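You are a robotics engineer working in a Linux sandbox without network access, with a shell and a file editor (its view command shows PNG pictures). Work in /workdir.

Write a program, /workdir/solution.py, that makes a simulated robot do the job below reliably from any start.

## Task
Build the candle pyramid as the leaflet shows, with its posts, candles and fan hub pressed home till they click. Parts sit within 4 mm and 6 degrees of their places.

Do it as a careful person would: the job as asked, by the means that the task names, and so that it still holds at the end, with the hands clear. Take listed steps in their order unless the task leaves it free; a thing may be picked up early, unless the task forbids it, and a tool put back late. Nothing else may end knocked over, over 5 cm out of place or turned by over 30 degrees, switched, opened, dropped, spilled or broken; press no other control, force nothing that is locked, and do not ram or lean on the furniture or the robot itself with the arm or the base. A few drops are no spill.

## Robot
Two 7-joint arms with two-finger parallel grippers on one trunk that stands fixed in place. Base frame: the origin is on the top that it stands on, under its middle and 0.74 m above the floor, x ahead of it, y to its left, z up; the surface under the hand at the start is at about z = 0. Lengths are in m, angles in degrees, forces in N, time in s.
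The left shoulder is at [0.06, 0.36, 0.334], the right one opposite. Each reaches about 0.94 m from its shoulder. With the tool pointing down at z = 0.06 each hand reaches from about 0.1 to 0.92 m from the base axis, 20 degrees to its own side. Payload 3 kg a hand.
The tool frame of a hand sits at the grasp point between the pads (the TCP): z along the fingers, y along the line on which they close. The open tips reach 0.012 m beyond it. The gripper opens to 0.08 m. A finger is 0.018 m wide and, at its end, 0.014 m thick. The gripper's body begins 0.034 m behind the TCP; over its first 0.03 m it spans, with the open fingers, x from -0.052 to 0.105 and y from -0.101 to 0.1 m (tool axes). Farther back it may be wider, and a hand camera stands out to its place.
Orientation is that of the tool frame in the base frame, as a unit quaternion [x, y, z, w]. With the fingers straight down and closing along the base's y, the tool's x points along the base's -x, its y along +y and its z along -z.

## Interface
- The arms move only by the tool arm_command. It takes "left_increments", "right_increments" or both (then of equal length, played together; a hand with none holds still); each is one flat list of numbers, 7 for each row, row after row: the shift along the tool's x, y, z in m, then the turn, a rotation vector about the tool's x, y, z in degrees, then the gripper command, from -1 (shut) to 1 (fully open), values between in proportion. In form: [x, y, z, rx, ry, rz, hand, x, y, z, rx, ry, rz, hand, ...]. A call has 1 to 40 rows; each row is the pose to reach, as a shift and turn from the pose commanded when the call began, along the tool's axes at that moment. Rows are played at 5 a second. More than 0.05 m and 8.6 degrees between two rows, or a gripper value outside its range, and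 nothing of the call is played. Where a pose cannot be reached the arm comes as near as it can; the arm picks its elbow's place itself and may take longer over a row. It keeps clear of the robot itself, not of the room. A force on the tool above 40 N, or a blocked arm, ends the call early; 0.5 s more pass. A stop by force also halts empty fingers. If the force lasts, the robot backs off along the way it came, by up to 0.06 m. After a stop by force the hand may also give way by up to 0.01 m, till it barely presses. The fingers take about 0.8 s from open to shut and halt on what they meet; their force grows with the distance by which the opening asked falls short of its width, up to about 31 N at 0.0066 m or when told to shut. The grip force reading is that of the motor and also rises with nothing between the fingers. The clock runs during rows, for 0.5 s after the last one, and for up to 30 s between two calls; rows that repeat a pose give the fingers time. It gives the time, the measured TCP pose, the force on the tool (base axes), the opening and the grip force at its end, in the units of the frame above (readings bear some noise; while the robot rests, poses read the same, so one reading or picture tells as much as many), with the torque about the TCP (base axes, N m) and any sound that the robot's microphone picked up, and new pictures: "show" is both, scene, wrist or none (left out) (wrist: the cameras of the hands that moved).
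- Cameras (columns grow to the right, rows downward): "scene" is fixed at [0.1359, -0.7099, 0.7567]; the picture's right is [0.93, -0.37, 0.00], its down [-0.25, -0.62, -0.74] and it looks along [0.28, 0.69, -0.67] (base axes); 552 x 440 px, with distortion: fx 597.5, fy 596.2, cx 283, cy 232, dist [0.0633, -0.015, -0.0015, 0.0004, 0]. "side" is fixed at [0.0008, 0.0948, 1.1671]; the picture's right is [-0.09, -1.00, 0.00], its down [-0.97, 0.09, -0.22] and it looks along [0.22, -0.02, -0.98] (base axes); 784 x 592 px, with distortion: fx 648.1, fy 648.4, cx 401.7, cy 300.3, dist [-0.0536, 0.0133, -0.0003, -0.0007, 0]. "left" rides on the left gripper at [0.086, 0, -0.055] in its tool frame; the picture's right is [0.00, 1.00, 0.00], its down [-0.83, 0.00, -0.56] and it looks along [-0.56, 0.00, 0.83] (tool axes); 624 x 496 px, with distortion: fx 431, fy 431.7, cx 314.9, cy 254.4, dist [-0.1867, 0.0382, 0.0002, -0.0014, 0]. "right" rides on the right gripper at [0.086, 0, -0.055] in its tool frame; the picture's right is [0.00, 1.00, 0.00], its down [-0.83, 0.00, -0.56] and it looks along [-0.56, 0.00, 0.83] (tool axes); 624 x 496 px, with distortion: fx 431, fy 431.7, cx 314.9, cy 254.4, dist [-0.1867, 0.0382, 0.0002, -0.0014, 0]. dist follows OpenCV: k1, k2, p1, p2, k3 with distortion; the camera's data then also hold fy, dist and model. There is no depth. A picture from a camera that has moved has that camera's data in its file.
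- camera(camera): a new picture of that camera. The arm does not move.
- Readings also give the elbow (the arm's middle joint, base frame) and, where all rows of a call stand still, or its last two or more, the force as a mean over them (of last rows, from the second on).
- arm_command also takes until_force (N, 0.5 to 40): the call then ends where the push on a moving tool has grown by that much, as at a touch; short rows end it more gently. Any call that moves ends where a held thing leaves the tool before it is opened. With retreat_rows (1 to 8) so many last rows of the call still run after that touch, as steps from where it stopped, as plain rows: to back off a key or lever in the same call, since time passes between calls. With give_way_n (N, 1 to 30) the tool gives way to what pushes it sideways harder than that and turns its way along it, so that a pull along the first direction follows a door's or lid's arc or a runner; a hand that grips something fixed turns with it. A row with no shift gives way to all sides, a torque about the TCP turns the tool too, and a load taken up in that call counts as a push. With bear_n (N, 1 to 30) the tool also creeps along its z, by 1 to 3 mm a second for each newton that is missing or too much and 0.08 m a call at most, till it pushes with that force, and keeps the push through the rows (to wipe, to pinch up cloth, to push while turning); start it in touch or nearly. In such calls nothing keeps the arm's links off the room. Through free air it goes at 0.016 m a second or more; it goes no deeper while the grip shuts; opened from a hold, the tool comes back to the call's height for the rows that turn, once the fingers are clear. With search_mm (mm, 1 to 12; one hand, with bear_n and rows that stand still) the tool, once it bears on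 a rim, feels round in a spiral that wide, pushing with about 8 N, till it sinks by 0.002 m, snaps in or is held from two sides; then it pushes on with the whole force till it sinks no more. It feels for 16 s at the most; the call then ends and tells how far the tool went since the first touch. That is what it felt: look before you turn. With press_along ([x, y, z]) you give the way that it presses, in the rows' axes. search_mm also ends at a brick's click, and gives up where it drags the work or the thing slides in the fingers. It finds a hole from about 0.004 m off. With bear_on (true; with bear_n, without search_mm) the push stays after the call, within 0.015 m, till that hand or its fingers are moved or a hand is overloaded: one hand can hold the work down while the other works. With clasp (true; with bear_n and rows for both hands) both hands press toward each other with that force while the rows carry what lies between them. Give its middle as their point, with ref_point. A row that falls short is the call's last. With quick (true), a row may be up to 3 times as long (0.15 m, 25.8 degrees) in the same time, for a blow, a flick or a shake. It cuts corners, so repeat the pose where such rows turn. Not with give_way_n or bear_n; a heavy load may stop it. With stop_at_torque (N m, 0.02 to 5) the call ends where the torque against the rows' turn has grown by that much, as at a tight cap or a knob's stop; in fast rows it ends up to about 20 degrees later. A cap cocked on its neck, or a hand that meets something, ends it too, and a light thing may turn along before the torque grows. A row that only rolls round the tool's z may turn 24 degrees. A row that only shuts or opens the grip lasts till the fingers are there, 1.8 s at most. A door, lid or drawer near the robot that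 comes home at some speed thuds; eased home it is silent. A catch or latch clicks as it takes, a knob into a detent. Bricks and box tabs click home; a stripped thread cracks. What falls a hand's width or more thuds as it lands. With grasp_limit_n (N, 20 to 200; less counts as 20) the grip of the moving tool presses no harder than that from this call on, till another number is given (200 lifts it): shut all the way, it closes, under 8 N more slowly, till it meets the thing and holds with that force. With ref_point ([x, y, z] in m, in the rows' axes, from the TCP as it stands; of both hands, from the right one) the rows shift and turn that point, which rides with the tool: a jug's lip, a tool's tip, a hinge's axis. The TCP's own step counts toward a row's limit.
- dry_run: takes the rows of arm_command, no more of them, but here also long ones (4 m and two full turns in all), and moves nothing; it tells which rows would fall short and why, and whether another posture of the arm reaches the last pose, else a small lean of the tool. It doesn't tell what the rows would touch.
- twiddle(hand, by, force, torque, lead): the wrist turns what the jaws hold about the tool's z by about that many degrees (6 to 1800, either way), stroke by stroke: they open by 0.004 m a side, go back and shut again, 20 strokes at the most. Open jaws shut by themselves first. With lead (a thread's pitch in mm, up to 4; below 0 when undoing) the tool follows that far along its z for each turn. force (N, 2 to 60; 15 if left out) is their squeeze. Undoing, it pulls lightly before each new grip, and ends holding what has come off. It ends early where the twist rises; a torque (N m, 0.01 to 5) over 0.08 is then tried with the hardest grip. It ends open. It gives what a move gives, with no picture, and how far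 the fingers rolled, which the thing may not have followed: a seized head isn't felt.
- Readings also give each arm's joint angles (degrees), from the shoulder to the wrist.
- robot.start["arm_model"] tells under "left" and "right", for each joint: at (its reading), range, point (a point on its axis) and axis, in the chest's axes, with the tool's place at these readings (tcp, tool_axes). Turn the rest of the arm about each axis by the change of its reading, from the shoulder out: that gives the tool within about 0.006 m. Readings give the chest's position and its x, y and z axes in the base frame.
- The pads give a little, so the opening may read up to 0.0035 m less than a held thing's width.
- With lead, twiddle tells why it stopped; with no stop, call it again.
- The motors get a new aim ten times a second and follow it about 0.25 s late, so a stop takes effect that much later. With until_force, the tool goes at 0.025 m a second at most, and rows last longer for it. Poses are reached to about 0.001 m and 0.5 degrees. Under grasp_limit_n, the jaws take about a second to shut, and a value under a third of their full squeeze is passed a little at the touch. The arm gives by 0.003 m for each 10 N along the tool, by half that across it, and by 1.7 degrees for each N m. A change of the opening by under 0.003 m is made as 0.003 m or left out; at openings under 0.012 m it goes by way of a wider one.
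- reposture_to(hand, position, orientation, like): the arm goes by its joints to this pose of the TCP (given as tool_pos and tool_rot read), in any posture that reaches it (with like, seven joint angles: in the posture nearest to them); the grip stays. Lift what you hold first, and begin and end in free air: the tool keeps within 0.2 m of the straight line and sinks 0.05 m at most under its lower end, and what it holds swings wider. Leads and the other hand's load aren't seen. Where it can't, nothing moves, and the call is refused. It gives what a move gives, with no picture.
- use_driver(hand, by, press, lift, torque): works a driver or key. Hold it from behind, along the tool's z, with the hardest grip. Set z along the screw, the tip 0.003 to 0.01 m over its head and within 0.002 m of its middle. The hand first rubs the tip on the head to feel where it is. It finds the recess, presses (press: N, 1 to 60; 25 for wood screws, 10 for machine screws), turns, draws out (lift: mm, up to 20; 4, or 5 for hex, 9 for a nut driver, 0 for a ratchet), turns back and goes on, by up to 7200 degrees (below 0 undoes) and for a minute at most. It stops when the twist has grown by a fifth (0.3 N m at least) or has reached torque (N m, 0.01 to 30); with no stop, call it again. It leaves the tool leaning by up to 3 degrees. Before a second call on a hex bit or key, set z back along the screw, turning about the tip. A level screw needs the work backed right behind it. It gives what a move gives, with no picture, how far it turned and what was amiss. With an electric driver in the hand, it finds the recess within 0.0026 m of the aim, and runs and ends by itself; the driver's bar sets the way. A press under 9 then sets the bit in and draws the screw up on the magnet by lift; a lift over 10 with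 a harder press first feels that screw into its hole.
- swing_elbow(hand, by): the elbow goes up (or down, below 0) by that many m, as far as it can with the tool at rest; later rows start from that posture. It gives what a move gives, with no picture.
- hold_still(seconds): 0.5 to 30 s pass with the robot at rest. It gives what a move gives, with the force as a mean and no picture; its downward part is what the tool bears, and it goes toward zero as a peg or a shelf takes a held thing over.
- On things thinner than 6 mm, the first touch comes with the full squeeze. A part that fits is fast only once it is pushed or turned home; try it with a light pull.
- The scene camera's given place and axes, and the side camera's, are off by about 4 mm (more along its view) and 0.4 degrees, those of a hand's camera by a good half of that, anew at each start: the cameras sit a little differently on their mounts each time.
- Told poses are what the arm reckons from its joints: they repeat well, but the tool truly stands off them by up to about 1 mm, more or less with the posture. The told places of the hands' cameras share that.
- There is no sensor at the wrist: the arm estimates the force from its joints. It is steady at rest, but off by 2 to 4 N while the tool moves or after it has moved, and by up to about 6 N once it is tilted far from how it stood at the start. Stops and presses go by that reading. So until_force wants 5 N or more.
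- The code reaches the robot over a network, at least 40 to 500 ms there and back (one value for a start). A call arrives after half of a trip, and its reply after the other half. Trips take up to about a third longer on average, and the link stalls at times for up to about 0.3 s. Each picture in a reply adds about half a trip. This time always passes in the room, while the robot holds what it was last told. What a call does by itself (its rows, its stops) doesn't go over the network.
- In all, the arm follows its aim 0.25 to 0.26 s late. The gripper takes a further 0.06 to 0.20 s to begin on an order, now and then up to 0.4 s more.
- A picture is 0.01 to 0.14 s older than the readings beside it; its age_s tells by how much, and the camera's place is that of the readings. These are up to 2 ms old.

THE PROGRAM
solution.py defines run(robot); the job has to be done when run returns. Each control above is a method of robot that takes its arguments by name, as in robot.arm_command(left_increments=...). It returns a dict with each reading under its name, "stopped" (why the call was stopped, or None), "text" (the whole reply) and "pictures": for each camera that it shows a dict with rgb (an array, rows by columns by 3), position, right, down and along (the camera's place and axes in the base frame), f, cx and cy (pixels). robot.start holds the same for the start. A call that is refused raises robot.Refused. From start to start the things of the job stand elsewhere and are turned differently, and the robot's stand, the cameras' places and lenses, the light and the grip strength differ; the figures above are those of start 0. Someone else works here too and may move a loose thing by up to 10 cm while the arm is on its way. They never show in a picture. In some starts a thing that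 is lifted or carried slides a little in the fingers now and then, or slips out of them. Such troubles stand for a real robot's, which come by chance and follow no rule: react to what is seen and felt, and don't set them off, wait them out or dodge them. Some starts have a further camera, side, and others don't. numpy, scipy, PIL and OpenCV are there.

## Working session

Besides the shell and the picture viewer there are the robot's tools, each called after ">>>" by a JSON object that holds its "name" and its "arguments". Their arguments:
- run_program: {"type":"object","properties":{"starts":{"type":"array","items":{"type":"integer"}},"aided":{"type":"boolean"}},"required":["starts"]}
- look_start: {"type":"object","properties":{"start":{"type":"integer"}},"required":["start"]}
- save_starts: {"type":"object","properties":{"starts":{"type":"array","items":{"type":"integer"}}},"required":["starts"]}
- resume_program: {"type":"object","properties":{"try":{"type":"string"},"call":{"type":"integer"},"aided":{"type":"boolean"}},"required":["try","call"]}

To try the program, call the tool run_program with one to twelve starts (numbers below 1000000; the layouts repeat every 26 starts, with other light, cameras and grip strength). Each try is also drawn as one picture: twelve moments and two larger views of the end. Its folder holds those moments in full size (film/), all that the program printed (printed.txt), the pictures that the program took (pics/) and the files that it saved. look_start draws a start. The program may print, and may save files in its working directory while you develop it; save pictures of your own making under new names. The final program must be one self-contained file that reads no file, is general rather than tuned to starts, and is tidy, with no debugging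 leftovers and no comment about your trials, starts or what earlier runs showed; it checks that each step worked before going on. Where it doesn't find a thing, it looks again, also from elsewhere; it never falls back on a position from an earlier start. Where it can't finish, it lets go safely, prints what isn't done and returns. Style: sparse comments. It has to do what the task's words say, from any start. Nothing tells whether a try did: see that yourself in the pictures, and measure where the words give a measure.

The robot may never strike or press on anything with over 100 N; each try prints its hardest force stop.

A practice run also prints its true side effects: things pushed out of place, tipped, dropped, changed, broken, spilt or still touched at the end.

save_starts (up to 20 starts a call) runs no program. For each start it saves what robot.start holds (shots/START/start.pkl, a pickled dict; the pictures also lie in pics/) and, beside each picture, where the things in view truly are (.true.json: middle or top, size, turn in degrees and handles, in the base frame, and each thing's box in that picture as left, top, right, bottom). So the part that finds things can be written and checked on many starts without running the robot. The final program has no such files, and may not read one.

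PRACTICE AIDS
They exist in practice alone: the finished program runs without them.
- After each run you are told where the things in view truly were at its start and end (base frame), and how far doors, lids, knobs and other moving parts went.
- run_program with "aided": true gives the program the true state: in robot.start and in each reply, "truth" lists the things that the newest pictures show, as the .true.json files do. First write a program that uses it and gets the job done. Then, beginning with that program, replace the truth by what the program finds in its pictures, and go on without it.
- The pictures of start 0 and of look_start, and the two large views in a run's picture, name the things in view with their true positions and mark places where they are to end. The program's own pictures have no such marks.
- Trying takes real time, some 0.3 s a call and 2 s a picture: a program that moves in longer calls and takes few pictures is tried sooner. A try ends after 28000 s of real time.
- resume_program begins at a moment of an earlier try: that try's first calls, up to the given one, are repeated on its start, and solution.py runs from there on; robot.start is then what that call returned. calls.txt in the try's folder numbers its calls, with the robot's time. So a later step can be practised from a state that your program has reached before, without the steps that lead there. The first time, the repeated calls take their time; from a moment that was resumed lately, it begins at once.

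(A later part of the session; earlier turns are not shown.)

```bash
cd /workdir && cat src/e_chain.py src/f_room.py src/g_arm.py
```

```text
# ---------------------------------------------------------------- arm geometry

def crossing(axis):
    x, y, z = axis
    return np.array([(0, -z, y), (z, 0, -x), (-y, x, 0)])


def spin(axis, angles):
    cross, angles = crossing(axis), np.asarray(angles)[..., None, None]
    return np.eye(3) + np.sin(angles) * cross + (1 - np.cos(angles)) * (cross @ cross)


def times(matrices, vectors):
    return (matrices @ vectors[..., None])[..., 0]


def angle_about(axis, u, v):
    return np.arctan2(dot(u, v @ crossing(axis)), dot(u, v) - (u @ axis) * (v @ axis))


def angles_for(axis, u, v, product):
    """The two turns of u about the axis that give it this dot product with v; NaN where there are none."""
    with np.errstate(invalid="ignore", divide="ignore"):
        half = np.arccos((product - (u @ axis) * (v @ axis)) / norm(u @ crossing(axis)) / norm(v @ crossing(axis)))
    return angle_about(axis, u, v)[..., None] + half[..., None] * (1, -1)


class Chain:
    """Kinematics of a seven-joint arm whose joints 1 to 3 meet at the shoulder and 5 and 6 at the wrist."""

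    def __init__(self, start, hand):
        model, chest = start["arm_model"][hand], rigid(np.transpose(start["chest axes"]), start["chest position"])
        self.zero, self.limits = np.radians(model["at"]), np.radians(model["range"])
        self.limits[3, 0], self.limits[5, 1] = np.radians([14, 138])  # neither stretched out nor folded on the forearm
        self.points, self.axes = apply(chest, model["point"]), unit(model["axis"] @ chest[:3, :3].T)
        self.tcp = chest @ rigid(Rotation.from_matrix(np.transpose(model["tool_axes"])).as_matrix(), model["tcp"])
        _, shoulder, upper, elbow, wrist, _, head = self.points
        across, hinge, forward = *self.axes[[1, 3]], self.tcp[:3, 2]
        inward = self.axes[5] * (-1 if hand == "left" else 1)
        forearm = wrist + self.axes[4] * (self.axes[4] @ (elbow - wrist))
        foot = shoulder * (1, 1, 0)
        balls = [(0, foot + (x, y, 0.03), 0.068) for x in (0, -0.09) for y in (-0.03, 0.03)]
        balls += [(0, foot + (0, 0, z), 0.064) for z in (0.09, 0.14, 0.19, 0.25)]
        balls += [(1, shoulder + k * across, 0.062) for k in (-0.07, 0, 0.07)]
        balls += [(2, shoulder + k * (upper - shoulder), 0.065) for k in (0.3, 0.55, 0.8)]
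        balls += [(3, elbow + k * hinge, 0.06) for k in (-0.05, 0.05)]
        balls += [(4, forearm + k * (wrist - forearm), 0.06) for k in (0.15, 0.35, 0.5)]
        balls += [(5, forearm + k * (wrist - forearm) + 0.09 * k * inward, 0.05) for k in (0.55, 0.7, 0.85)]
        balls += [(5, wrist + k * inward, 0.055) for k in (0, 0.04, 0.08)]
        balls += [(6, head + (k + (wrist - head) @ forward) * forward, 0.05) for k in (-0.015, 0.025, 0.06)]
        balls += [(7, apply(self.tcp, ball[:3]), ball[3]) for ball in PALM]
        self.links, self.centres, self.radii = map(np.array, zip(*balls))

    def frames(self, joints):
        frames = [np.broadcast_to(np.eye(4), (*joints.shape[:-1], 4, 4))]
        for axis, point, angle in zip(self.axes, self.points, np.moveaxis(joints - self.zero, -1, 0)):
            step = frames[0].copy()
            step[..., :3, :3] = spin(axis, angle)
            step[..., :3, 3] = point - step[..., :3, :3] @ point
            frames.append(frames[-1] @ step)
        return np.stack(frames, -3)

    def tool(self, joints):
        return self.frames(joints)[..., 7, :, :] @ self.tcp

    def balls(self, joints):
        frames = self.frames(joints)[..., self.links, :, :]
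        return times(frames[..., :3, :3], self.centres) + frames[..., :3, 3]

    def postures(self, poses, step=6):
        """All postures for each pose, with the last joint taken in steps of so many degrees; NaN if out of reach."""
        a1, a2, a3, a4, a5, a6, a7 = self.axes
        _, shoulder, _, elbow, wrist, _, head = self.points
        motion = np.reshape(poses, (-1, 1, 4, 4)) @ inv(self.tcp)
        d7 = np.arange(*self.limits[6], np.radians(step)) - self.zero[6]
        link = motion[..., :3, :3] @ spin(a7, -d7)
        back = shoulder - motion[..., :3, 3] - motion[..., :3, :3] @ head - link @ (wrist - head)
        u, v = wrist - elbow, shoulder - elbow
        d4 = angles_for(a4, u, v, (u @ u + v @ v - dot(back, back)) / 2)[..., 1]
        p, r = times(link.swapaxes(-1, -2), back), spin(a4, -d4) @ v - u
        d6 = angles_for(a6, p, a5, r @ a5)
        d5 = angle_about(a5, times(spin(a6, d6), p[:, :, None]), r[:, :, None])
        ball = link[:, :, None] @ spin(a6, -d6) @ spin(a5, -d5) @ spin(a4, -d4)[:, :, None]
        d2 = angles_for(a2, a3, a1, ball @ a3 @ a1)
        d1 = angle_about(a1, spin(a2, d2) @ a3, (ball @ a3)[..., None, :])
        d3 = angle_about(a3, (a1 @ ball)[..., None, :], a1 @ spin(a2, d2))
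        joints = np.stack(np.broadcast_arrays(d1, d2, d3, d4[..., None, None], d5[..., None], d6[..., None],
                                              d7[:, None, None]), -1) + self.zero
        middle = self.limits.mean(1)
        joints = (joints - middle + np.pi) % (2 * np.pi) - np.pi + middle
        first = np.abs(joints[..., 0, 2:3]) < np.abs(joints[..., 1, 2:3])
        return np.where(first, joints[..., 0, :], joints[..., 1, :]).reshape(len(motion), -1, 7)

    def strain(self, joints):
        """How awkward postures are; infinite beyond the joints' ranges."""
        spare = np.degrees(np.minimum(joints - self.limits[:, 0], self.limits[:, 1] - joints))
        cost = (joints - np.radians([0, 0, 0, 110, 0, 60, -20])) ** 2 @ (0.05, 0.03, 0.6, 0.05, 0.25, 0.12, 0.03)
        cost += (np.maximum(0, 1 - spare / 22) ** 2).sum(-1) * 2
        cost += (np.maximum(0, np.degrees(joints[..., :2]) - 45) ** 2).sum(-1) / 250
        return np.where(spare.min(-1) > 3, cost, np.inf)

    def nearest(self, pose, joints):
        """The easy posture for the pose that lies nearest to the given one, or None."""
        options = self.postures(pose, 1)[0]
        cost = np.nan_to_num(((options - joints) ** 2).sum(1)) + 0.3 * self.strain(options)
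        return options[cost.argmin()] if np.isfinite(cost.min()) else None


# ---------------------------------------------------------------- what is where

TALLEST = 0.28  # the height that the arms keep over whatever has not been seen or made out


@dataclass(eq=False)
class Thing:
    kind: str
    pose: np.ndarray
    seat: "Thing" = None
    done: bool = False
    lost: bool = False
    searches: int = 0  # how often in a row it has been looked for in vain
    tried: list = field(default_factory=list)  # tool poses in which it has been taken or put

    @property
    def shape(self):
        return SHAPES[self.kind]

    @property
    def skin(self):
        return apply(self.pose, self.shape.skin)

    @property
    def middle(self):
        return apply(self.pose, self.shape.middle)

    def rides_on(self, other):
        return self is other or self.seat is not None and self.seat.rides_on(other)

    def missed(self, how="is not where it was"):
        self.lost = True
        return Setback(f"the {self.kind} {how}")


def box_gaps(points, opening, radii=0.0):
    """The distance from each of the hand's boxes to the nearest of some points given in the tool's frame."""
    boxes, (x, y, z) = hand_boxes(opening).T[..., None] * MM, points.T
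    dx, dy, dz = (np.maximum(low - v, v - high) for low, high, v in zip(boxes[::2], boxes[1::2], (x, np.abs(y), z)))
    outside = np.sqrt(np.maximum(dx, 0) ** 2 + np.maximum(dy, 0) ** 2 + np.maximum(dz, 0) ** 2)
    return (outside + np.minimum(np.maximum(np.maximum(dx, dy), dz), 0) - radii).min(1, initial=0.025)


class Obstacles:
    """Everything that one arm has to keep clear of, as points and balls."""

    def __init__(self, arm, without=(), other_joints=None):
        room, other, self.chain = arm.room, arm.other, arm.chain
        joints = other.joints if other_joints is None else other_joints
        self.floor, self.other = room.floor, other.body(joints)
        points = [thing.skin for thing in room.things if thing not in (*without, arm.load)]
        points = np.vstack([*points, room.fence, apply(other.chain.tool(joints), other.fingers.skin)])
        self.tree = cKDTree(points)
        self.near = lru_cache(None)(lambda x, y: points[norm(points[:, :2] - (x / 10, y / 10)) < 0.28].T.copy())
        self.balls = np.r_[self.other, arm.body(arm.joints)[self.chain.links == 0]]

    def hand_gaps(self, pose, opening):
        """The room left round the fingers and round the rest of the hand."""
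        heights = hand_boxes(opening).reshape(-1, 3, 2) * MM * np.c_[[pose[2, 0], -abs(pose[2, 1]), pose[2, 2]]]
        gaps = pose[2, 3] + heights.min(2).sum(1) - self.floor
        if gaps.min() > -0.003:
            x, y, z = local = pose[:3, :3].T @ (self.near(*(pose[:2, 3] * 10).round()) - pose[:3, 3:])
            points = local[:, (np.abs(x - 0.03) < 0.11) & (np.abs(y) < 0.126) & (np.abs(z + 0.074) < 0.111)].T
            gaps = np.min([gaps, box_gaps(points, opening),
                           box_gaps(apply(inv(pose), self.balls[:, :3]), opening, self.balls[:, 3])], axis=0)
        return gaps[:2].min(), gaps[2:].min()

    def load_gap(self, shape, pose):
        points = apply(pose, shape.skin[::3])
        return min(self.tree.query(points, distance_upper_bound=0.035)[0].min(), points[:, 2].min() - self.floor)

    def link_gaps(self, joints):
        """The room left round the arm's links, for any number of postures."""
        balls, radii, links = self.chain.balls(joints), self.chain.radii, self.chain.links
        outer, inner = balls[:, links >= 3], balls[:, None, links <= 1]
        things = np.minimum(self.tree.query(outer, distance_upper_bound=0.11)[0], outer[..., 2] - self.floor)
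        robot = np.minimum((norm(outer[:, :, None] - self.other[:, :3]) - self.other[:, 3]).min(-1),
                           (norm(outer[:, :, None] - inner) - radii[links <= 1]).min(-1)) - BERTH
        return (np.where(links[links >= 3] == 7, robot, np.minimum(robot, things)) - radii[links >= 3]).min(-1)


class Room:
    def __init__(self, robot):
        self.robot, self.reply = robot, robot.start
        self.things, self.floor, self.fence, self.bare = [Thing("mast", np.eye(4))], TALLEST, *np.zeros((2, 0, 3))
        self.arms = [Arm(self, hand) for hand in HANDS]

    def all(self, *kinds):
        return [thing for thing in self.things if thing.kind in kinds]

    def the(self, kind):
        return next(iter(self.all(kind)), None)

    def move(self, thing, pose):
        """Notes a new pose of a thing and of all that is plugged into it."""
        for child in self.things:
            if child.seat is thing:
                self.move(child, pose @ inv(thing.pose) @ child.pose)
        thing.pose = pose

    def family(self, thing):
        """A thing and all that is plugged into it, except for what spins freely."""
        children = [child for child in self.things if thing and child.seat is thing and child.kind != "turntable"]
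        return [thing] + [member for child in children for member in self.family(child)]

    def blockers(self, thing):
        family = self.family(thing)
        return [(other.shape, other.pose) for other in self.things if other not in family]

    def compound(self, thing):
        """The shape of a thing's family, in the thing's frame."""
        family, shape = self.family(thing), Shape()
        if len(family) == 1:
            return thing.shape
        for member in family:
            shape.join(member.shape, inv(thing.pose) @ member.pose)
        return shape


# ---------------------------------------------------------------- moving an arm

WIDE = 0.08
PARKED = np.radians([-50, -25, 0, 125, 0, 80, -20])
SWEEP = np.array([0.6, 0.6, 0.5, 0.5, 0.3, 0.3, 0.15])  # how far a radian of each joint moves the hand


def floats(values):
    return [float(value) for value in np.ravel(values)]


def shortest_way(nodes, clear):
    """The shortest chain of clear legs from the first posture to the second, by way of any of the others."""
    lengths = norm((np.array(nodes)[:, None] - nodes) * SWEEP) + 0.15 * (1 - np.eye(len(nodes)))
    queue, reached = [(0.0, 0.0, [0])], set()
    while queue:
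        _, length, way = heapq.heappop(queue)
        if way[-1] in reached or len(way) > 1 and not clear(nodes[way[-2]], nodes[way[-1]]):
            continue
        if way[-1] == 1:
            return [nodes[k] for k in way[1:]]
        reached.add(way[-1])
        for k, total in enumerate(length + lengths[way[-1]]):
            heapq.heappush(queue, (total + lengths[k, 1], total, [*way, k]))
    return None


class Arm:
    def __init__(self, room, hand):
        self.room, self.hand, self.side = room, hand, 1 if hand == "left" else -1
        self.chain, self.lens = Chain(room.reply, hand), Lens()
        self.aim, self.opening, self.trail = self.measured, WIDE, []
        self.load, self.hold, self.anchor, self.hold_seen = None, None, None, False
        self.errand, self.failures, self.clicked, self.base_views = None, 0, False, []

    @property
    def other(self):
        return self.room.arms[self is self.room.arms[0]]

    def reading(self, name):
        return np.array(self.room.reply[f"{self.hand}_{name}"], float)

    @property
    def measured(self):
        return rigid(Rotation.from_quat(self.reading("tool_rot")).as_matrix(), self.reading("tool_pos"))

    @property
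    def joints(self):
        return np.radians(self.reading("joint angles"))

    @property
    def width(self):
        return float(self.reading("gripper_width"))

    @property
    def fingers(self):
        return fingers_shape(round(self.width / MM))

    def body(self, joints):
        """The arm and its hand as balls: x, y, z and radius."""
        return np.c_[self.chain.balls(joints), self.chain.radii]

    def snap(self):
        shot = Shot(self.room.robot.camera(camera=self.hand)["pictures"][self.hand], self.lens)
        shot.blockers = [(self.fingers, shot.tool), (self.other.fingers, self.other.measured)]
        shot.balls = np.r_[self.body(self.joints)[self.chain.links <= 4], self.other.body(self.other.joints)]
        return shot

    def note(self, reply, pose):
        """Takes in the reply to a move; tells whether the move ran to its end."""
        self.room.reply, stopped = reply, reply["stopped"]
        self.clicked |= any(sound in str(reply.get("heard")) for sound in ("snap", "click"))
        self.aim = self.measured if stopped else pose
        if thing := self.load:
            thing.pose = self.measured @ self.hold
            if "left the tool" in str(stopped):
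                self.room.reply = self.room.robot.hold_still(seconds=1)
            if self.width < MM:
                self.load = None
                raise thing.missed("slipped out of the fingers")
        return not stopped

    def play(self, poses, **options):
        """Sends one row for each pose; tells whether all of them were played."""
        twists = np.array([to_twist(inv(self.aim) @ pose) for pose in poses])
        rows = np.c_[twists[:, :3], np.degrees(twists[:, 3:]), np.full(len(poses), 2 * self.opening / WIDE - 1)]
        return self.note(self.room.robot.arm_command(**{f"{self.hand}_increments": floats(rows)}, **options), poses[-1])

    def glide(self, *goals, speed=0.15, rest=0, **options):
        """Moves along straight lines through the goals; tells whether the tool got there."""
        poses = []
        for start, goal in zip((self.aim, *goals), goals):
            distance, angle = apart(start, goal)
            count = int(max(distance / speed * 5, angle / 7)) + 1
            poses += [start @ from_twist(to_twist(inv(start) @ goal) * k / count) for k in range(1, count + 1)]
        poses += poses[-1:] * rest
        return all(self.play(poses[k:k + 40], **options) for k in range(0, len(poses), 40)) and self.arrived()

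    def rise_to(self, height, speed=0.06):
        self.glide(shift(z=height - self.aim[2, 3]) @ self.aim, speed=speed)

    def arrived(self):
        distance, angle = apart(self.aim, self.measured)
        if distance < 0.012 and angle < 3:
            return True
        self.aim = self.measured
        return False

    def grip(self, opening):
        self.opening = opening
        self.play([self.aim])
        return self.width

    def gap(self, obstacles, joints):
        """The room left round arm, hand and load in each of the postures."""
        gaps = obstacles.link_gaps(joints)
        for k, pose in enumerate(self.chain.tool(joints)):
            gaps[k] = min(gaps[k], *obstacles.hand_gaps(pose, self.width))
            if self.load:
                gaps[k] = min(gaps[k], obstacles.load_gap(self.load.shape, pose @ self.hold))
        return gaps

    def route(self, goal):
        """Postures that lead to the goal, as far clear of everything as can be had; None if there are none."""
        obstacles, ends, rng = Obstacles(self), np.array([self.joints, goal]), np.random.default_rng(0)
        end_gaps, end_poses = self.gap(obstacles, ends), self.chain.tool(ends)
        end_gaps = np.minimum(0.7 * end_gaps, end_gaps - MM)
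        nodes = [*ends] + [np.r_[q[0], np.radians([-15, 0, 105, 0, 80]), q[6]] for q in (*ends, ends.mean(0))]
        for end, pose in zip(ends, end_poses):
            outward = shift(*0.1 * unit(pose[:2, 3] - self.chain.points[1, :2]), 0.05) @ pose
            away = [shift(z=lift) @ pose for lift in (0.04, 0.1, 0.2, 0.3)] + [pose @ shift(z=-0.07), outward]
            nodes += [node for step in away if (node := self.chain.nearest(step, end)) is not None]
        nodes += self.trail[-4:]

        def clear(a, b):
            path = np.linspace(a, b, 3 + int(np.abs(a - b) @ SWEEP / (0.008 + margin)))
            leads = norm(self.chain.tool(path)[:, None, :3, 3] - end_poses[:, :3, 3])
            wanted = np.minimum(end_gaps + 5 * margin * leads, margin).min(1)
            return all(self.gap(obstacles, path[k:k + 1])[0] > wanted[k] for k in rng.permutation(len(path)))

        for margin in (0.022, 0.012, 0.006):
            if route := shortest_way(nodes, clear):
                return route
            scattered = rng.choice(nodes, 120) + rng.normal(size=(120, 7)) * rng.uniform(0.05, 0.5, (120, 1))
            scattered = scattered[np.isfinite(self.chain.strain(scattered))]
            nodes += list(scattered[self.gap(obstacles, scattered) > 0.02][:30])
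        return None

    def reposture(self, pose, joints):
        reply = self.room.robot.reposture_to(hand=self.hand, position=floats(pose[:3, 3]), like=floats(np.degrees(joints)),
                                             orientation=floats(Rotation.from_matrix(pose[:3, :3]).as_quat()))
        return self.note(reply, pose) and self.arrived()

    def swing(self, pose, joints, splits=3):
        """Moves the joints straight to a posture, in legs short enough for the tool to stay near a straight line."""
        path = np.linspace(self.joints, joints, 9)
        way = self.chain.tool(path)
        places = way[:, :3, 3]
        astray, sag = norm(places - np.linspace(*places[::8], 9)).max(), places[::8, 2].min() - places[:, 2].min()
        if astray < 0.15 and sag < 0.03:
            with contextlib.suppress(self.room.robot.Refused):
                return self.reposture(pose, joints)
        if splits:
            return self.swing(way[4], path[4], splits - 1) and self.swing(pose, joints, splits - 1)
        return self.glide(way[4], pose)

    def travel(self, pose, joints=None):
        """Takes the tool to a pose through free air, in the posture nearest to the given one."""
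        goal = self.chain.nearest(pose, self.joints if joints is None else joints)
        route = goal is not None and self.route(goal)
        if not route:
            raise Setback(f"the {self.hand} arm found no way to {pose[:3, 3].round(2)}")
        for target, node in zip([*map(self.chain.tool, route[:-1]), pose], route):
            before = self.aim, self.joints
            self.trail.append(self.joints)
            if not self.swing(target, node):
                self.swing(*before)
                raise Setback(f"the {self.hand} arm was held up on its way to {pose[:3, 3].round(2)}")

    def park(self):
        if norm(self.chain.tool(PARKED)[:3, 3] - self.measured[:3, 3]) > 0.03:
            self.travel(self.chain.tool(PARKED), PARKED)

    def vantages(self, target, distance, slants=(0, 20, 35), unlike=(), rolled=False, thing=None):
        """Tool poses and postures from which the camera sees a point past the load, the handy ones first."""
        cameras = shift(*target) @ np.array([turn("ZYZ", (heading, 180 + slant, roll)) for slant in slants
                                             for heading in range(0, 360, 45 if slant else 360)
                                             for roll in range(0, 360, 30)])
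        cameras = cameras @ shift(z=-distance) @ turn("XY", (-5, 24 * bool(self.load)))
        poses, sights, obstacles = cameras @ inv(MOUNT), unit(cameras[:, :3, 3] - target), Obstacles(self)
        postures = self.chain.postures(poses, 10)
        costs = self.chain.strain(postures) + 0.15 * np.nan_to_num(norm(postures - self.joints))
        costs += 2 * (1 - sights[:, 2:])
        for shot in unlike:
            costs += 3 * np.exp(-(norm(sights - unit(shot.eye - target)) / 0.4) ** 2)[:, None]
            costs += rolled * 0.6 * (cameras[:, :3, 0] @ shot.pose[:3, 0])[:, None]
        others = [other for other in self.room.things if not (other.rides_on(thing) or other is self.load)]
        near, obscured = target + level(circle(0.025, 6), 0), []
        for k in np.argsort(costs.min(1))[:np.isfinite(costs.min(1)).sum()]:
            joints, eye = postures[k, costs[k].argmin()], cameras[k][:3, 3]
            hidden = shaded(np.r_[self.body(joints)[self.chain.links <= 4], obstacles.other], eye, near)
            for other in others:
                hidden |= other.shape.hides(apply(inv(other.pose), eye), apply(inv(other.pose), near + 0.02 * sights[k]), 0)
            if hidden.mean() < 0.8 and self.gap(obstacles, joints[None])[0] > 0.024:
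                if hidden.mean() < 0.4:
                    yield poses[k], joints
                else:
                    obscured.append((poses[k], joints))
        yield from obscured

    def look_at(self, target, distance, **options):
        for pose, joints in itertools.islice(self.vantages(np.array(target), distance, **options), 4):
            with contextlib.suppress(Setback):
                self.travel(pose, joints)
                return self.snap()
        return None
```

```bash
cd /workdir && cat src/i_plan.py
```

```text
# ---------------------------------------------------------------- choosing grasps and places

@dataclass
class Pad:
    """A spot of a part that the fingers can close on, in millimetres."""
    point: tuple
    width: float
    slack: float = 8  # how far short of the spot they may stay
    azimuths: range = range(0, 360, 30)


@dataclass
class Part:
    """How a kind of part is held and where it goes."""
    pad: Pad
    other_pad: Pad  # by which it is held out to the other hand
    seat: str
    slots: list
    period: int  # the turn after which it fits its place again
    depth: float  # how many millimetres it goes in
    clicks: bool = False


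# in the leaflet's order
PARTS = {
    "turntable": Part(Pad((0, 0, 183), 5.8), Pad((0, 0, 102), 13), "base", [shift(z=4 * MM)], 30, 18),
    "post": Part(Pad((0, 0, 131), 15), Pad((0, 0, 62), 13), "base",
                 [shift(*hole * MM, 10 * MM) for hole in POST_HOLES], 30, 12, True),
    "bridge": Part(Pad((0, 0, 19.5), 33, 5, range(15, 360, 30)), Pad((0, 42, 4), 21, 5, range(90, 360, 180)), "base",
                   [shift(z=147 * MM)], 120, 57),
    "candle": Part(Pad((0, 0, 58), 14), Pad((0, 0, 18), 14), "base",
                   [shift(*hole * MM, 10 * MM) for hole in CANDLE_HOLES], 15, 12, True),
    "hub": Part(Pad((0, 0, 28.5), 14), Pad((0, 0, 4), 62, 14, range(30, 360, 60)), "turntable",
                [shift(z=185.5 * MM)], 30, 15, True),
    "vane": Part(Pad((7.2, 0, 14), 12, 4, range(0, 360, 180)), Pad((0, 0, -10.5), 5.8, 4, range(0, 360, 90)), "hub",
                 HUB_SLOTS, 360, 11.5),
}
APPROACH, LIFT = 0.06, 0.05
REACH = 0.81  # from the shoulder to the last joint
DETOUR = 3.0  # the cost of taking a part a second time


@dataclass
class Place:
    seat: Thing
    slot: np.ndarray
    depth: float = 0.0
    cramped: bool = False

    @property
    def pose(self):
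        return self.seat.pose @ self.slot if self.seat else self.slot

    @property
    def hover(self):
        """How far over it a part is brought: given room, clear of the pyramid wherever that may have been pushed."""
        roomy = max(self.depth + 0.06, 0.235 - self.pose[2, 3]) if self.seat else 0.06
        return self.depth + 0.025 if self.cramped else roomy

    def final_for(self, thing):
        return self.seat is not None and self.seat.kind == PARTS[thing.kind].seat


@dataclass
class Grasp:
    """The tool's pose in a thing's frame as the fingers come round it, and once they have squared it."""
    cost: float
    offered: np.ndarray
    shut: np.ndarray
    width: float
    opening: float
    rough: bool = False


@dataclass
class Choice:
    cost: float = np.inf
    joints: np.ndarray = None
    arm: Arm = None
    grasp: Grasp = None
    place: Place = None
    places: list = ()


def free_places(room, kind, seat, slots):
    part, taken = PARTS[kind], [thing.pose for thing in room.all(kind) if thing.seat is seat]
    return [Place(seat, slot @ turn("z", yaw), part.depth * MM) for slot in slots
            if all(apart(seat.pose @ slot, pose)[0] > 0.012 for pose in taken) for yaw in range(0, 360, part.period)]


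def final_places(room, kind):
    return free_places(room, kind, room.the(PARTS[kind].seat), PARTS[kind].slots)


def spare_places(room, thing):
    """Places where a part can wait to be taken in a better way: its holes in the rack, or free spots on the table."""
    store, slots = STORES.get(thing.kind, (None, []))
    if thing.kind == "candle" and thing.seat:
        return table_places(room, thing, np.eye(4))
    if store == "rack" and room.the(store):
        return free_places(room, thing.kind, room.the(store), slots)
    return table_places(room, thing, resting("vane", 10.8, -18) if thing.kind == "vane" else RESTS[thing.kind][0][0])


def table_places(room, thing, lie):
    """Poses on a few spots of the table that are clear of everything and handy for both arms."""
    others = np.vstack([room.fence] + [other.skin for other in room.things if other is not thing])
    clearance = np.minimum(cKDTree(others[:, :2]).query(room.bare[:, :2])[0], 0.12)
    merit = clearance + np.minimum(norm(room.bare - room.the("base").middle), 0.3) + np.minimum(room.bare[:, 0], 0.25)
    merit -= 0.05 * norm(room.bare - thing.middle)
    for arm in room.arms:
        reach = norm((room.bare - arm.chain.points[1])[:, :2])
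        merit -= np.maximum(0.32 - reach, 0) + 0.4 * np.maximum(reach - 0.72, 0)
    spots = []
    for spot in room.bare[np.argsort(-merit)]:
        if len(spots) < 3 and all(norm(spot - other) > 0.1 for other in spots):
            spots.append(spot)
    lie = shift(*-apply(lie, thing.shape.middle)[:2], MM - apply(lie, thing.shape.corners)[:, 2].min()) @ lie
    return [Place(None, shift(*spot) @ turn("z", yaw) @ lie) for spot in spots for yaw in range(0, 360, 30)]


def skews(thing, pad):
    """Turns that the closing fingers take out of a vane, so that the hand needn't follow them: cost, turn, width."""
    if pad is not PARTS["vane"].pad or thing.seat or thing.pose[2, 3] > LIFT:
        return [(0, np.eye(4), 0)]
    aslant = np.clip(np.degrees(np.arctan2(thing.pose[2, 1], thing.pose[2, 2])), -32, 32)
    block = shift(4 * MM, 0, 10 * MM)
    return [(max(3 * (share - 0.6), 0.6 - share) + abs(yaw) / 12, block @ turn("XZ", (-share * aslant, yaw)) @ inv(block),
             0.2 * abs(share * aslant) + 0.4 * abs(yaw))
            for share in ((0.6, 0.8, 1, 0.3, 0) if abs(aslant) > 8 else (0.6,)) for yaw in range(-42, 43, 14)]


def grasps(thing, pad):
    """All ways to take a thing by one of its pads, the surest first."""
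    part, found, skewed = PARTS[thing.kind], [], skews(thing, pad)
    downhill = bearing(thing.pose[2]) if tilt_of(thing.pose) > 8 and pad.azimuths == Pad.azimuths else 0
    for azimuth, pitch, shallow in itertools.product(pad.azimuths, range(-165, 181, 15), range(4)):
        aligned = shift(*np.array(pad.point) * MM) @ turn("ZY", (azimuth + downhill, 180 + pitch))
        shut = aligned @ shift(z=-(3 + shallow / 3 * pad.slack) * MM)
        slant = 180 - tilt_of(thing.pose @ shut)
        cost = 0.8 * (pitch != 0) + abs(pitch) / 30 + 0.3 * (thing.kind == "vane" and azimuth == 0)
        cost = 0.8 * shallow + (cost if pad is part.pad else slant / 60)
        if slant < 73 and box_gaps(apply(inv(shut), thing.shape.skin), (pad.width + 4) * MM).min() > 0:
            found += [Grasp(cost + extra + (margin < 12), skew @ shut, shut, pad.width * MM,
                            (pad.width + margin + wider) * MM) for margin in (12, 6) for extra, skew, wider in skewed]
    return sorted(found, key=lambda grasp: grasp.cost)


def pinches(thing):
    """Rough grasps anywhere on a part, good enough to lift it out of a tight spot; the surest first."""
    rng, skin, found = np.random.default_rng(len(thing.tried)), thing.skin, []
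    for point, angles in zip(rng.choice(skin, 9000), rng.normal((0, 0, 180), (360, 15, 30), (9000, 3))):
        tool = shift(*point) @ turn("ZXY", angles) @ shift(z=rng.uniform(-0.008, 0))
        tool[2, 3] = max(tool[2, 3], np.abs(tool[2, :3]) @ (0.009, 0.035, 0.0125))
        x, y, z = apply(inv(tool), skin).T
        gripped = (np.abs(x) < 0.009) & (z < 0.0115)
        upper, front, back = (y[gripped & half] for half in (z < 0.009, x > 0, x < 0))
        if len(upper) and len(front) and len(back) and np.ptp(y[gripped]) < min(np.ptp(upper) + MM, 0.068):
            width, askew = np.ptp(y[gripped]), abs(front.max() - back.max()) + abs(front.min() - back.min())
            tool = inv(thing.pose) @ tool @ shift(y=y[gripped].min() + width / 2)
            cost = askew / 0.004 + norm(tool[:3, 3] - thing.shape.middle) / 0.025 + abs(angles[1]) / 30
            cost += max(z[gripped].min() - 0.004, 0) / 0.002
            if askew < 0.022 and box_gaps(apply(inv(tool), thing.shape.skin), width + 0.008).min() > 0:
                found.append(Grasp(cost, tool, tool, width, width + 0.008, rough=True))
    return sorted(found, key=lambda grasp: grasp.cost)


def handicap(kind, hold):
    """How ill a hold suits fitting: by the very fingertips, far aslant, seen end on, or with its foot out of view."""
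    _, down, along = (inv(MOUNT) @ hold)[:3, 3]
    pad = np.array(PARTS[kind].pad.point) * MM
    x, _, z = apply(hold, pad) / MM
    end_on = max(unit(apply(inv(hold), MOUNT[:3, 3]) - pad)[2], 0) ** 10
    slender = kind in ("post", "candle") or kind == "vane" and hold[1, 1] > 0
    shallow, aslant = np.hypot(x, max(z - 3, 0)) / PARTS[kind].pad.slack, (180 - tilt_of(hold)) / 50
    return 2 * shallow ** 3 + aslant ** 4 + 4 * end_on * slender + 3 * (abs(down) > 0.6 * along)


class Planner:
    """Weighs the ways in which one arm can take a thing and put it somewhere."""

    def __init__(self, arm, thing):
        self.arm, self.thing, self.known = arm, thing, {}
        self.width = arm.width if arm.load else (PARTS[thing.kind].pad.width - 1) * MM
        self.round_thing = Obstacles(arm, [thing], PARKED)
        threaded = arm.room.all("turntable") if thing.kind == "bridge" else []
        self.round_place = Obstacles(arm, [thing, *threaded], PARKED)

    def effort(self, obstacles, poses, opening, slack=0.0, wary=1.0):
        """How awkward and how tight a way through the poses is, and the posture to begin it in."""
        fingers = body = np.inf
        if norm(apply(poses[-1], (0, 0, -0.21)) - self.arm.chain.points[1]) > REACH:
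            return np.inf, None
        for pose in poses[::-1]:
            fingers, body = np.minimum((fingers, body), obstacles.hand_gaps(pose, opening))
            if fingers < 0.3 * MM - slack or body < 3 * MM - slack:
                return np.inf, None
        postures = self.arm.chain.postures(np.array([*poses[:2], poses[-1]]), 8)
        costs = self.arm.chain.strain(postures).max(0)
        usable = np.argsort(costs)[:min(12, np.isfinite(costs).sum())]
        if not len(usable):
            return np.inf, None
        links = obstacles.link_gaps(postures[:, usable].reshape(-1, 7)).reshape(3, -1).min(0)
        costs = costs[usable] + np.where(links < 0.004, np.inf, 2 * np.maximum(0, 1 - links / 0.03) ** 2)
        tight = 2 * max(0, 1 - body / 0.015) ** 2 + wary * max(0, 1 - fingers / 0.0035) ** 2
        repeats = sum(np.less(apart(poses[-1], tried), (0.02, 16)).all() for tried in self.thing.tried)
        return costs.min() + tight + 0.7 * repeats ** 2, postures[0, usable[costs.argmin()]]

    def to_take(self, grasp):
        tool = self.thing.pose @ grasp.offered
        poses = [tool @ shift(z=-APPROACH), shift(z=LIFT) @ tool, tool @ shift(z=-APPROACH / 2), tool]
        return self.effort(self.round_thing, poses, grasp.opening, wary=6)

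    def to_put(self, hold, places, slack=0.0):
        best, tool_in_thing, awkward = Choice(), inv(hold), handicap(self.thing.kind, hold)
        for place in places:
            tool, extra = place.pose @ tool_in_thing, awkward * bool(place.seat) + 3 * place.cramped
            key = (tool.round(4) + 0.0).tobytes(), place.cramped
                poses = [shift(z=place.hover * share) @ tool for share in (1, 0.6, 0.35, 0.15)]
                self.known[key] = self.effort(self.round_place, poses + [tool @ shift(z=-0.025), tool], self.width, slack)
            cost, joints = self.known[key]
            if cost + extra < best.cost:
                best = Choice(cost + extra, joints, self.arm, None, place)
        return best


def plan_moves(room, thing, goals, limit):
    """For each list of places, the arm and the grasp that get a thing there most easily, at a cost under the limit."""
    planners, best = [Planner(arm, thing) for arm in nearest_arms(room, thing.middle)], [Choice(limit)] * len(goals)
    for grasp, planner in itertools.product(grasps(thing, PARTS[thing.kind].pad), planners):
        if all(grasp.cost + 0.3 > choice.cost or not places for choice, places in zip(best, goals)):
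            break
        taking, joints = planner.to_take(grasp)
        for k, places in enumerate(goals):
            if grasp.cost + taking + 0.1 < best[k].cost:
                putting = planner.to_put(inv(grasp.shut), places)
                choice = Choice(grasp.cost + taking + putting.cost, joints, planner.arm, grasp, putting.place, places)
                best[k] = choice if choice.cost < best[k].cost else best[k]
    return best


def plan_move(room, thing, places, limit=30.0):
    return plan_moves(room, thing, [places], limit)[0]


def takeovers(arm, thing, places):
    """The ways in which an arm could take a part out of the other hand and put it down, the easiest first."""
    planner, spare, found = Planner(arm, thing), spare_places(arm.room, thing), []
    for grasp in grasps(Thing(thing.kind, shift(z=1)), PARTS[thing.kind].pad):
        if grasp.cost < 2.2:
            for extra, goal in ((0, places), (2 * DETOUR, spare[::3])):
                putting = planner.to_put(inv(grasp.shut), goal)
                found.append(Choice(extra + grasp.cost + putting.cost, None, arm, grasp, putting.place, goal))
    return sorted((choice for choice in found if choice.place), key=lambda choice: choice.cost)


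def hands_clear(hold, width, grasp):
    """Whether a hand can make a grasp, and see what it grasps, while the other one has that hold on the part."""
    other = inv(hold @ grasp.offered)
    palm = np.c_[apply(other, PALM[:, :3]), PALM[:, 3]]
    between = norm(palm[:, None, :3] - PALM[:, :3]) - palm[:, 3:] - PALM[:, 3]
    fingers = apply(other, np.vstack([fingers_shape(round(width / MM) + wider).skin for wider in (0, 8)]))
    hidden = shaded(palm, MOUNT[:3, 3] - UP * APPROACH, np.zeros((1, 3)))[0]
    return between.min() > BERTH + 0.008 and box_gaps(fingers, grasp.opening).min() > 0.004 and not hidden


def plan_relay(room, thing, places, limit):
    """The way to take a part by its other pad so that the other hand can take it over, at a cost under the limit."""
    best = Choice(limit)
    for arm in room.arms if limit > 1 else []:
        planner, seconds = Planner(arm, thing), takeovers(arm.other, thing, places)
        for grasp in grasps(thing, PARTS[thing.kind].other_pad):
            if seconds and grasp.cost + seconds[0].cost < best.cost:
                taking, joints = planner.to_take(grasp)
                for second in seconds:
                    cost = grasp.cost + taking + second.cost
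                    if cost < best.cost and hands_clear(inv(grasp.shut), grasp.width, second.grasp):
                        best = Choice(cost, joints, arm, grasp, None, places)
    return best


def plan_meeting(giver, grasp):
    """Where one hand holds its load out for the other's grasp: its pose, its posture and the other's; or None."""
    thing, taker, own = giver.load, giver.other, inv(giver.hold)
    facing = Rotation.align_vectors([(0, -giver.side, 0)], [own[:3, 2] - grasp.shut[:3, 2]])[0].as_matrix()
    turns = np.array([turn("ZY", angles) for angles in itertools.product((-30, 0, 30), range(0, 360, 20))])
    spots = np.array([shift(*spot) for spot in itertools.product((0.35, 0.48, 0.6), (-0.2, 0, 0.2), (0.2, 0.3, 0.42))])
    poses = (spots[:, None] @ turns).reshape(-1, 4, 4) @ rigid(facing) @ shift(*-grasp.shut[:3, 3])
    costs = 3 * poses[:, 2, 3] + (norm(poses[:, :2, 3] - giver.room.the("base").middle[:2]) < 0.2)
    for arm, tool in ((giver, own), (taker, grasp.shut)):
        costs += arm.chain.strain(arm.chain.postures(poses @ tool, 12)).min(1)
    planners = Planner(giver, thing), Planner(taker, thing)
    for pose in poses[np.argsort(costs)[:np.isfinite(costs).sum()]]:
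        given, taken = ([pose @ tool @ shift(z=-back) for back in (0, APPROACH)] for tool in (own, grasp.shut))
        giving, joints = planners[0].effort(planners[0].round_thing, given, WIDE)
        if giving < 2.5 and planners[0].round_thing.load_gap(thing.shape, pose) > 0.03:
            taking, other_joints = planners[1].effort(Obstacles(taker, [thing], joints), taken[::-1], grasp.opening, 0.004)
            if taking < 5:
                return given[0], joints, other_joints
    return None


def plan_rescue(room, thing):
    """The surest way to get hold of a part at all."""
    best = Choice()
    for grasp, planner in itertools.product(pinches(thing), [Planner(arm, thing) for arm in room.arms]):
        if grasp.cost < best.cost:
            taking, joints = planner.to_take(grasp)
            best = Choice(grasp.cost + taking, joints, planner.arm, grasp) if grasp.cost + taking < best.cost else best
    return best


def plan_fetch(room, thing, places):
    """The way to take a part to its places or, where that is much easier, to a spare place or to the other hand."""
    best, before = plan_move(room, thing, places), thing.pose
    cost = best.cost
    first = plan_move(room, thing, spare_places(room, thing), cost - DETOUR)
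    if first.arm:
        thing.pose = first.place.pose
        second = plan_move(room, thing, places, min(cost - DETOUR - first.cost, 8 if places else 0))
        thing.pose = before
        if second.arm or not best.arm:
            best, cost = first, first.cost + DETOUR + second.cost
    relay = plan_relay(room, thing, places, cost - 2 * DETOUR)
    return relay if relay.arm else best if best.arm else plan_rescue(room, thing)


def next_pair(room, kind):
    """The part to fit next and its places, chosen so that the other parts and holes pair up well too."""
    things, part = [thing for thing in room.all(kind) if not thing.done], PARTS[kind]
    holes = [places for slot in part.slots if (places := free_places(room, kind, room.the(part.seat), [slot]))]
    holes += [[Place(thing.seat, slot, part.depth * MM)] for thing in things for slot in part.slots
              if thing.seat and thing.seat.kind == part.seat and apart(thing.seat.pose @ slot, thing.pose)[0] < 0.012]
    costs = np.array([[choice.cost + len(thing.tried) for choice in plan_moves(room, thing, holes, 6)]
                      for thing in things])
    fallen = np.array([[thing.seat is None and 0 < len(thing.tried) < 4] for thing in things])
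    row, column = min(zip(*linear_sum_assignment(costs ** 2)), key=(costs - 20 * fallen).__getitem__)
    cramped = [Place(place.seat, place.slot @ turn("z", yaw), place.depth, True) for place in holes[column]
               for yaw in ((0, part.period / 2) if part.period <= 30 else (0,)) if costs[row, column] >= 6]
    return things[row], holes[column] + cramped


def hemmed_in(room):
    """A loose part that would be hard to take once the pyramid stands, or None."""
    base, fence = room.the("base"), room.fence
    seats = {"base": base.pose, "turntable": base.pose, "hub": base.pose @ shift(z=HUB_HEIGHT)}
    pyramid = np.vstack([apply(seats[part.seat] @ turn("z", yaw) @ slot, SHAPES[kind].skin[::4])
                         for kind, part in PARTS.items() for slot in part.slots for yaw in (0, 30 * (kind == "vane"))])
    for thing in room.all("hub", "vane"):
        if not (thing.seat or thing.lost or len(thing.tried) > 1) and norm(thing.middle - base.middle) < 0.3:
            room.fence = np.r_[fence, pyramid]
            later = plan_move(room, thing, spare_places(room, thing), 4)
            room.fence = fence
            if not later.arm:
                return thing
    return None


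def nearest_arms(room, point):
    return sorted(room.arms, key=lambda arm: norm(arm.chain.points[1] - point))
```

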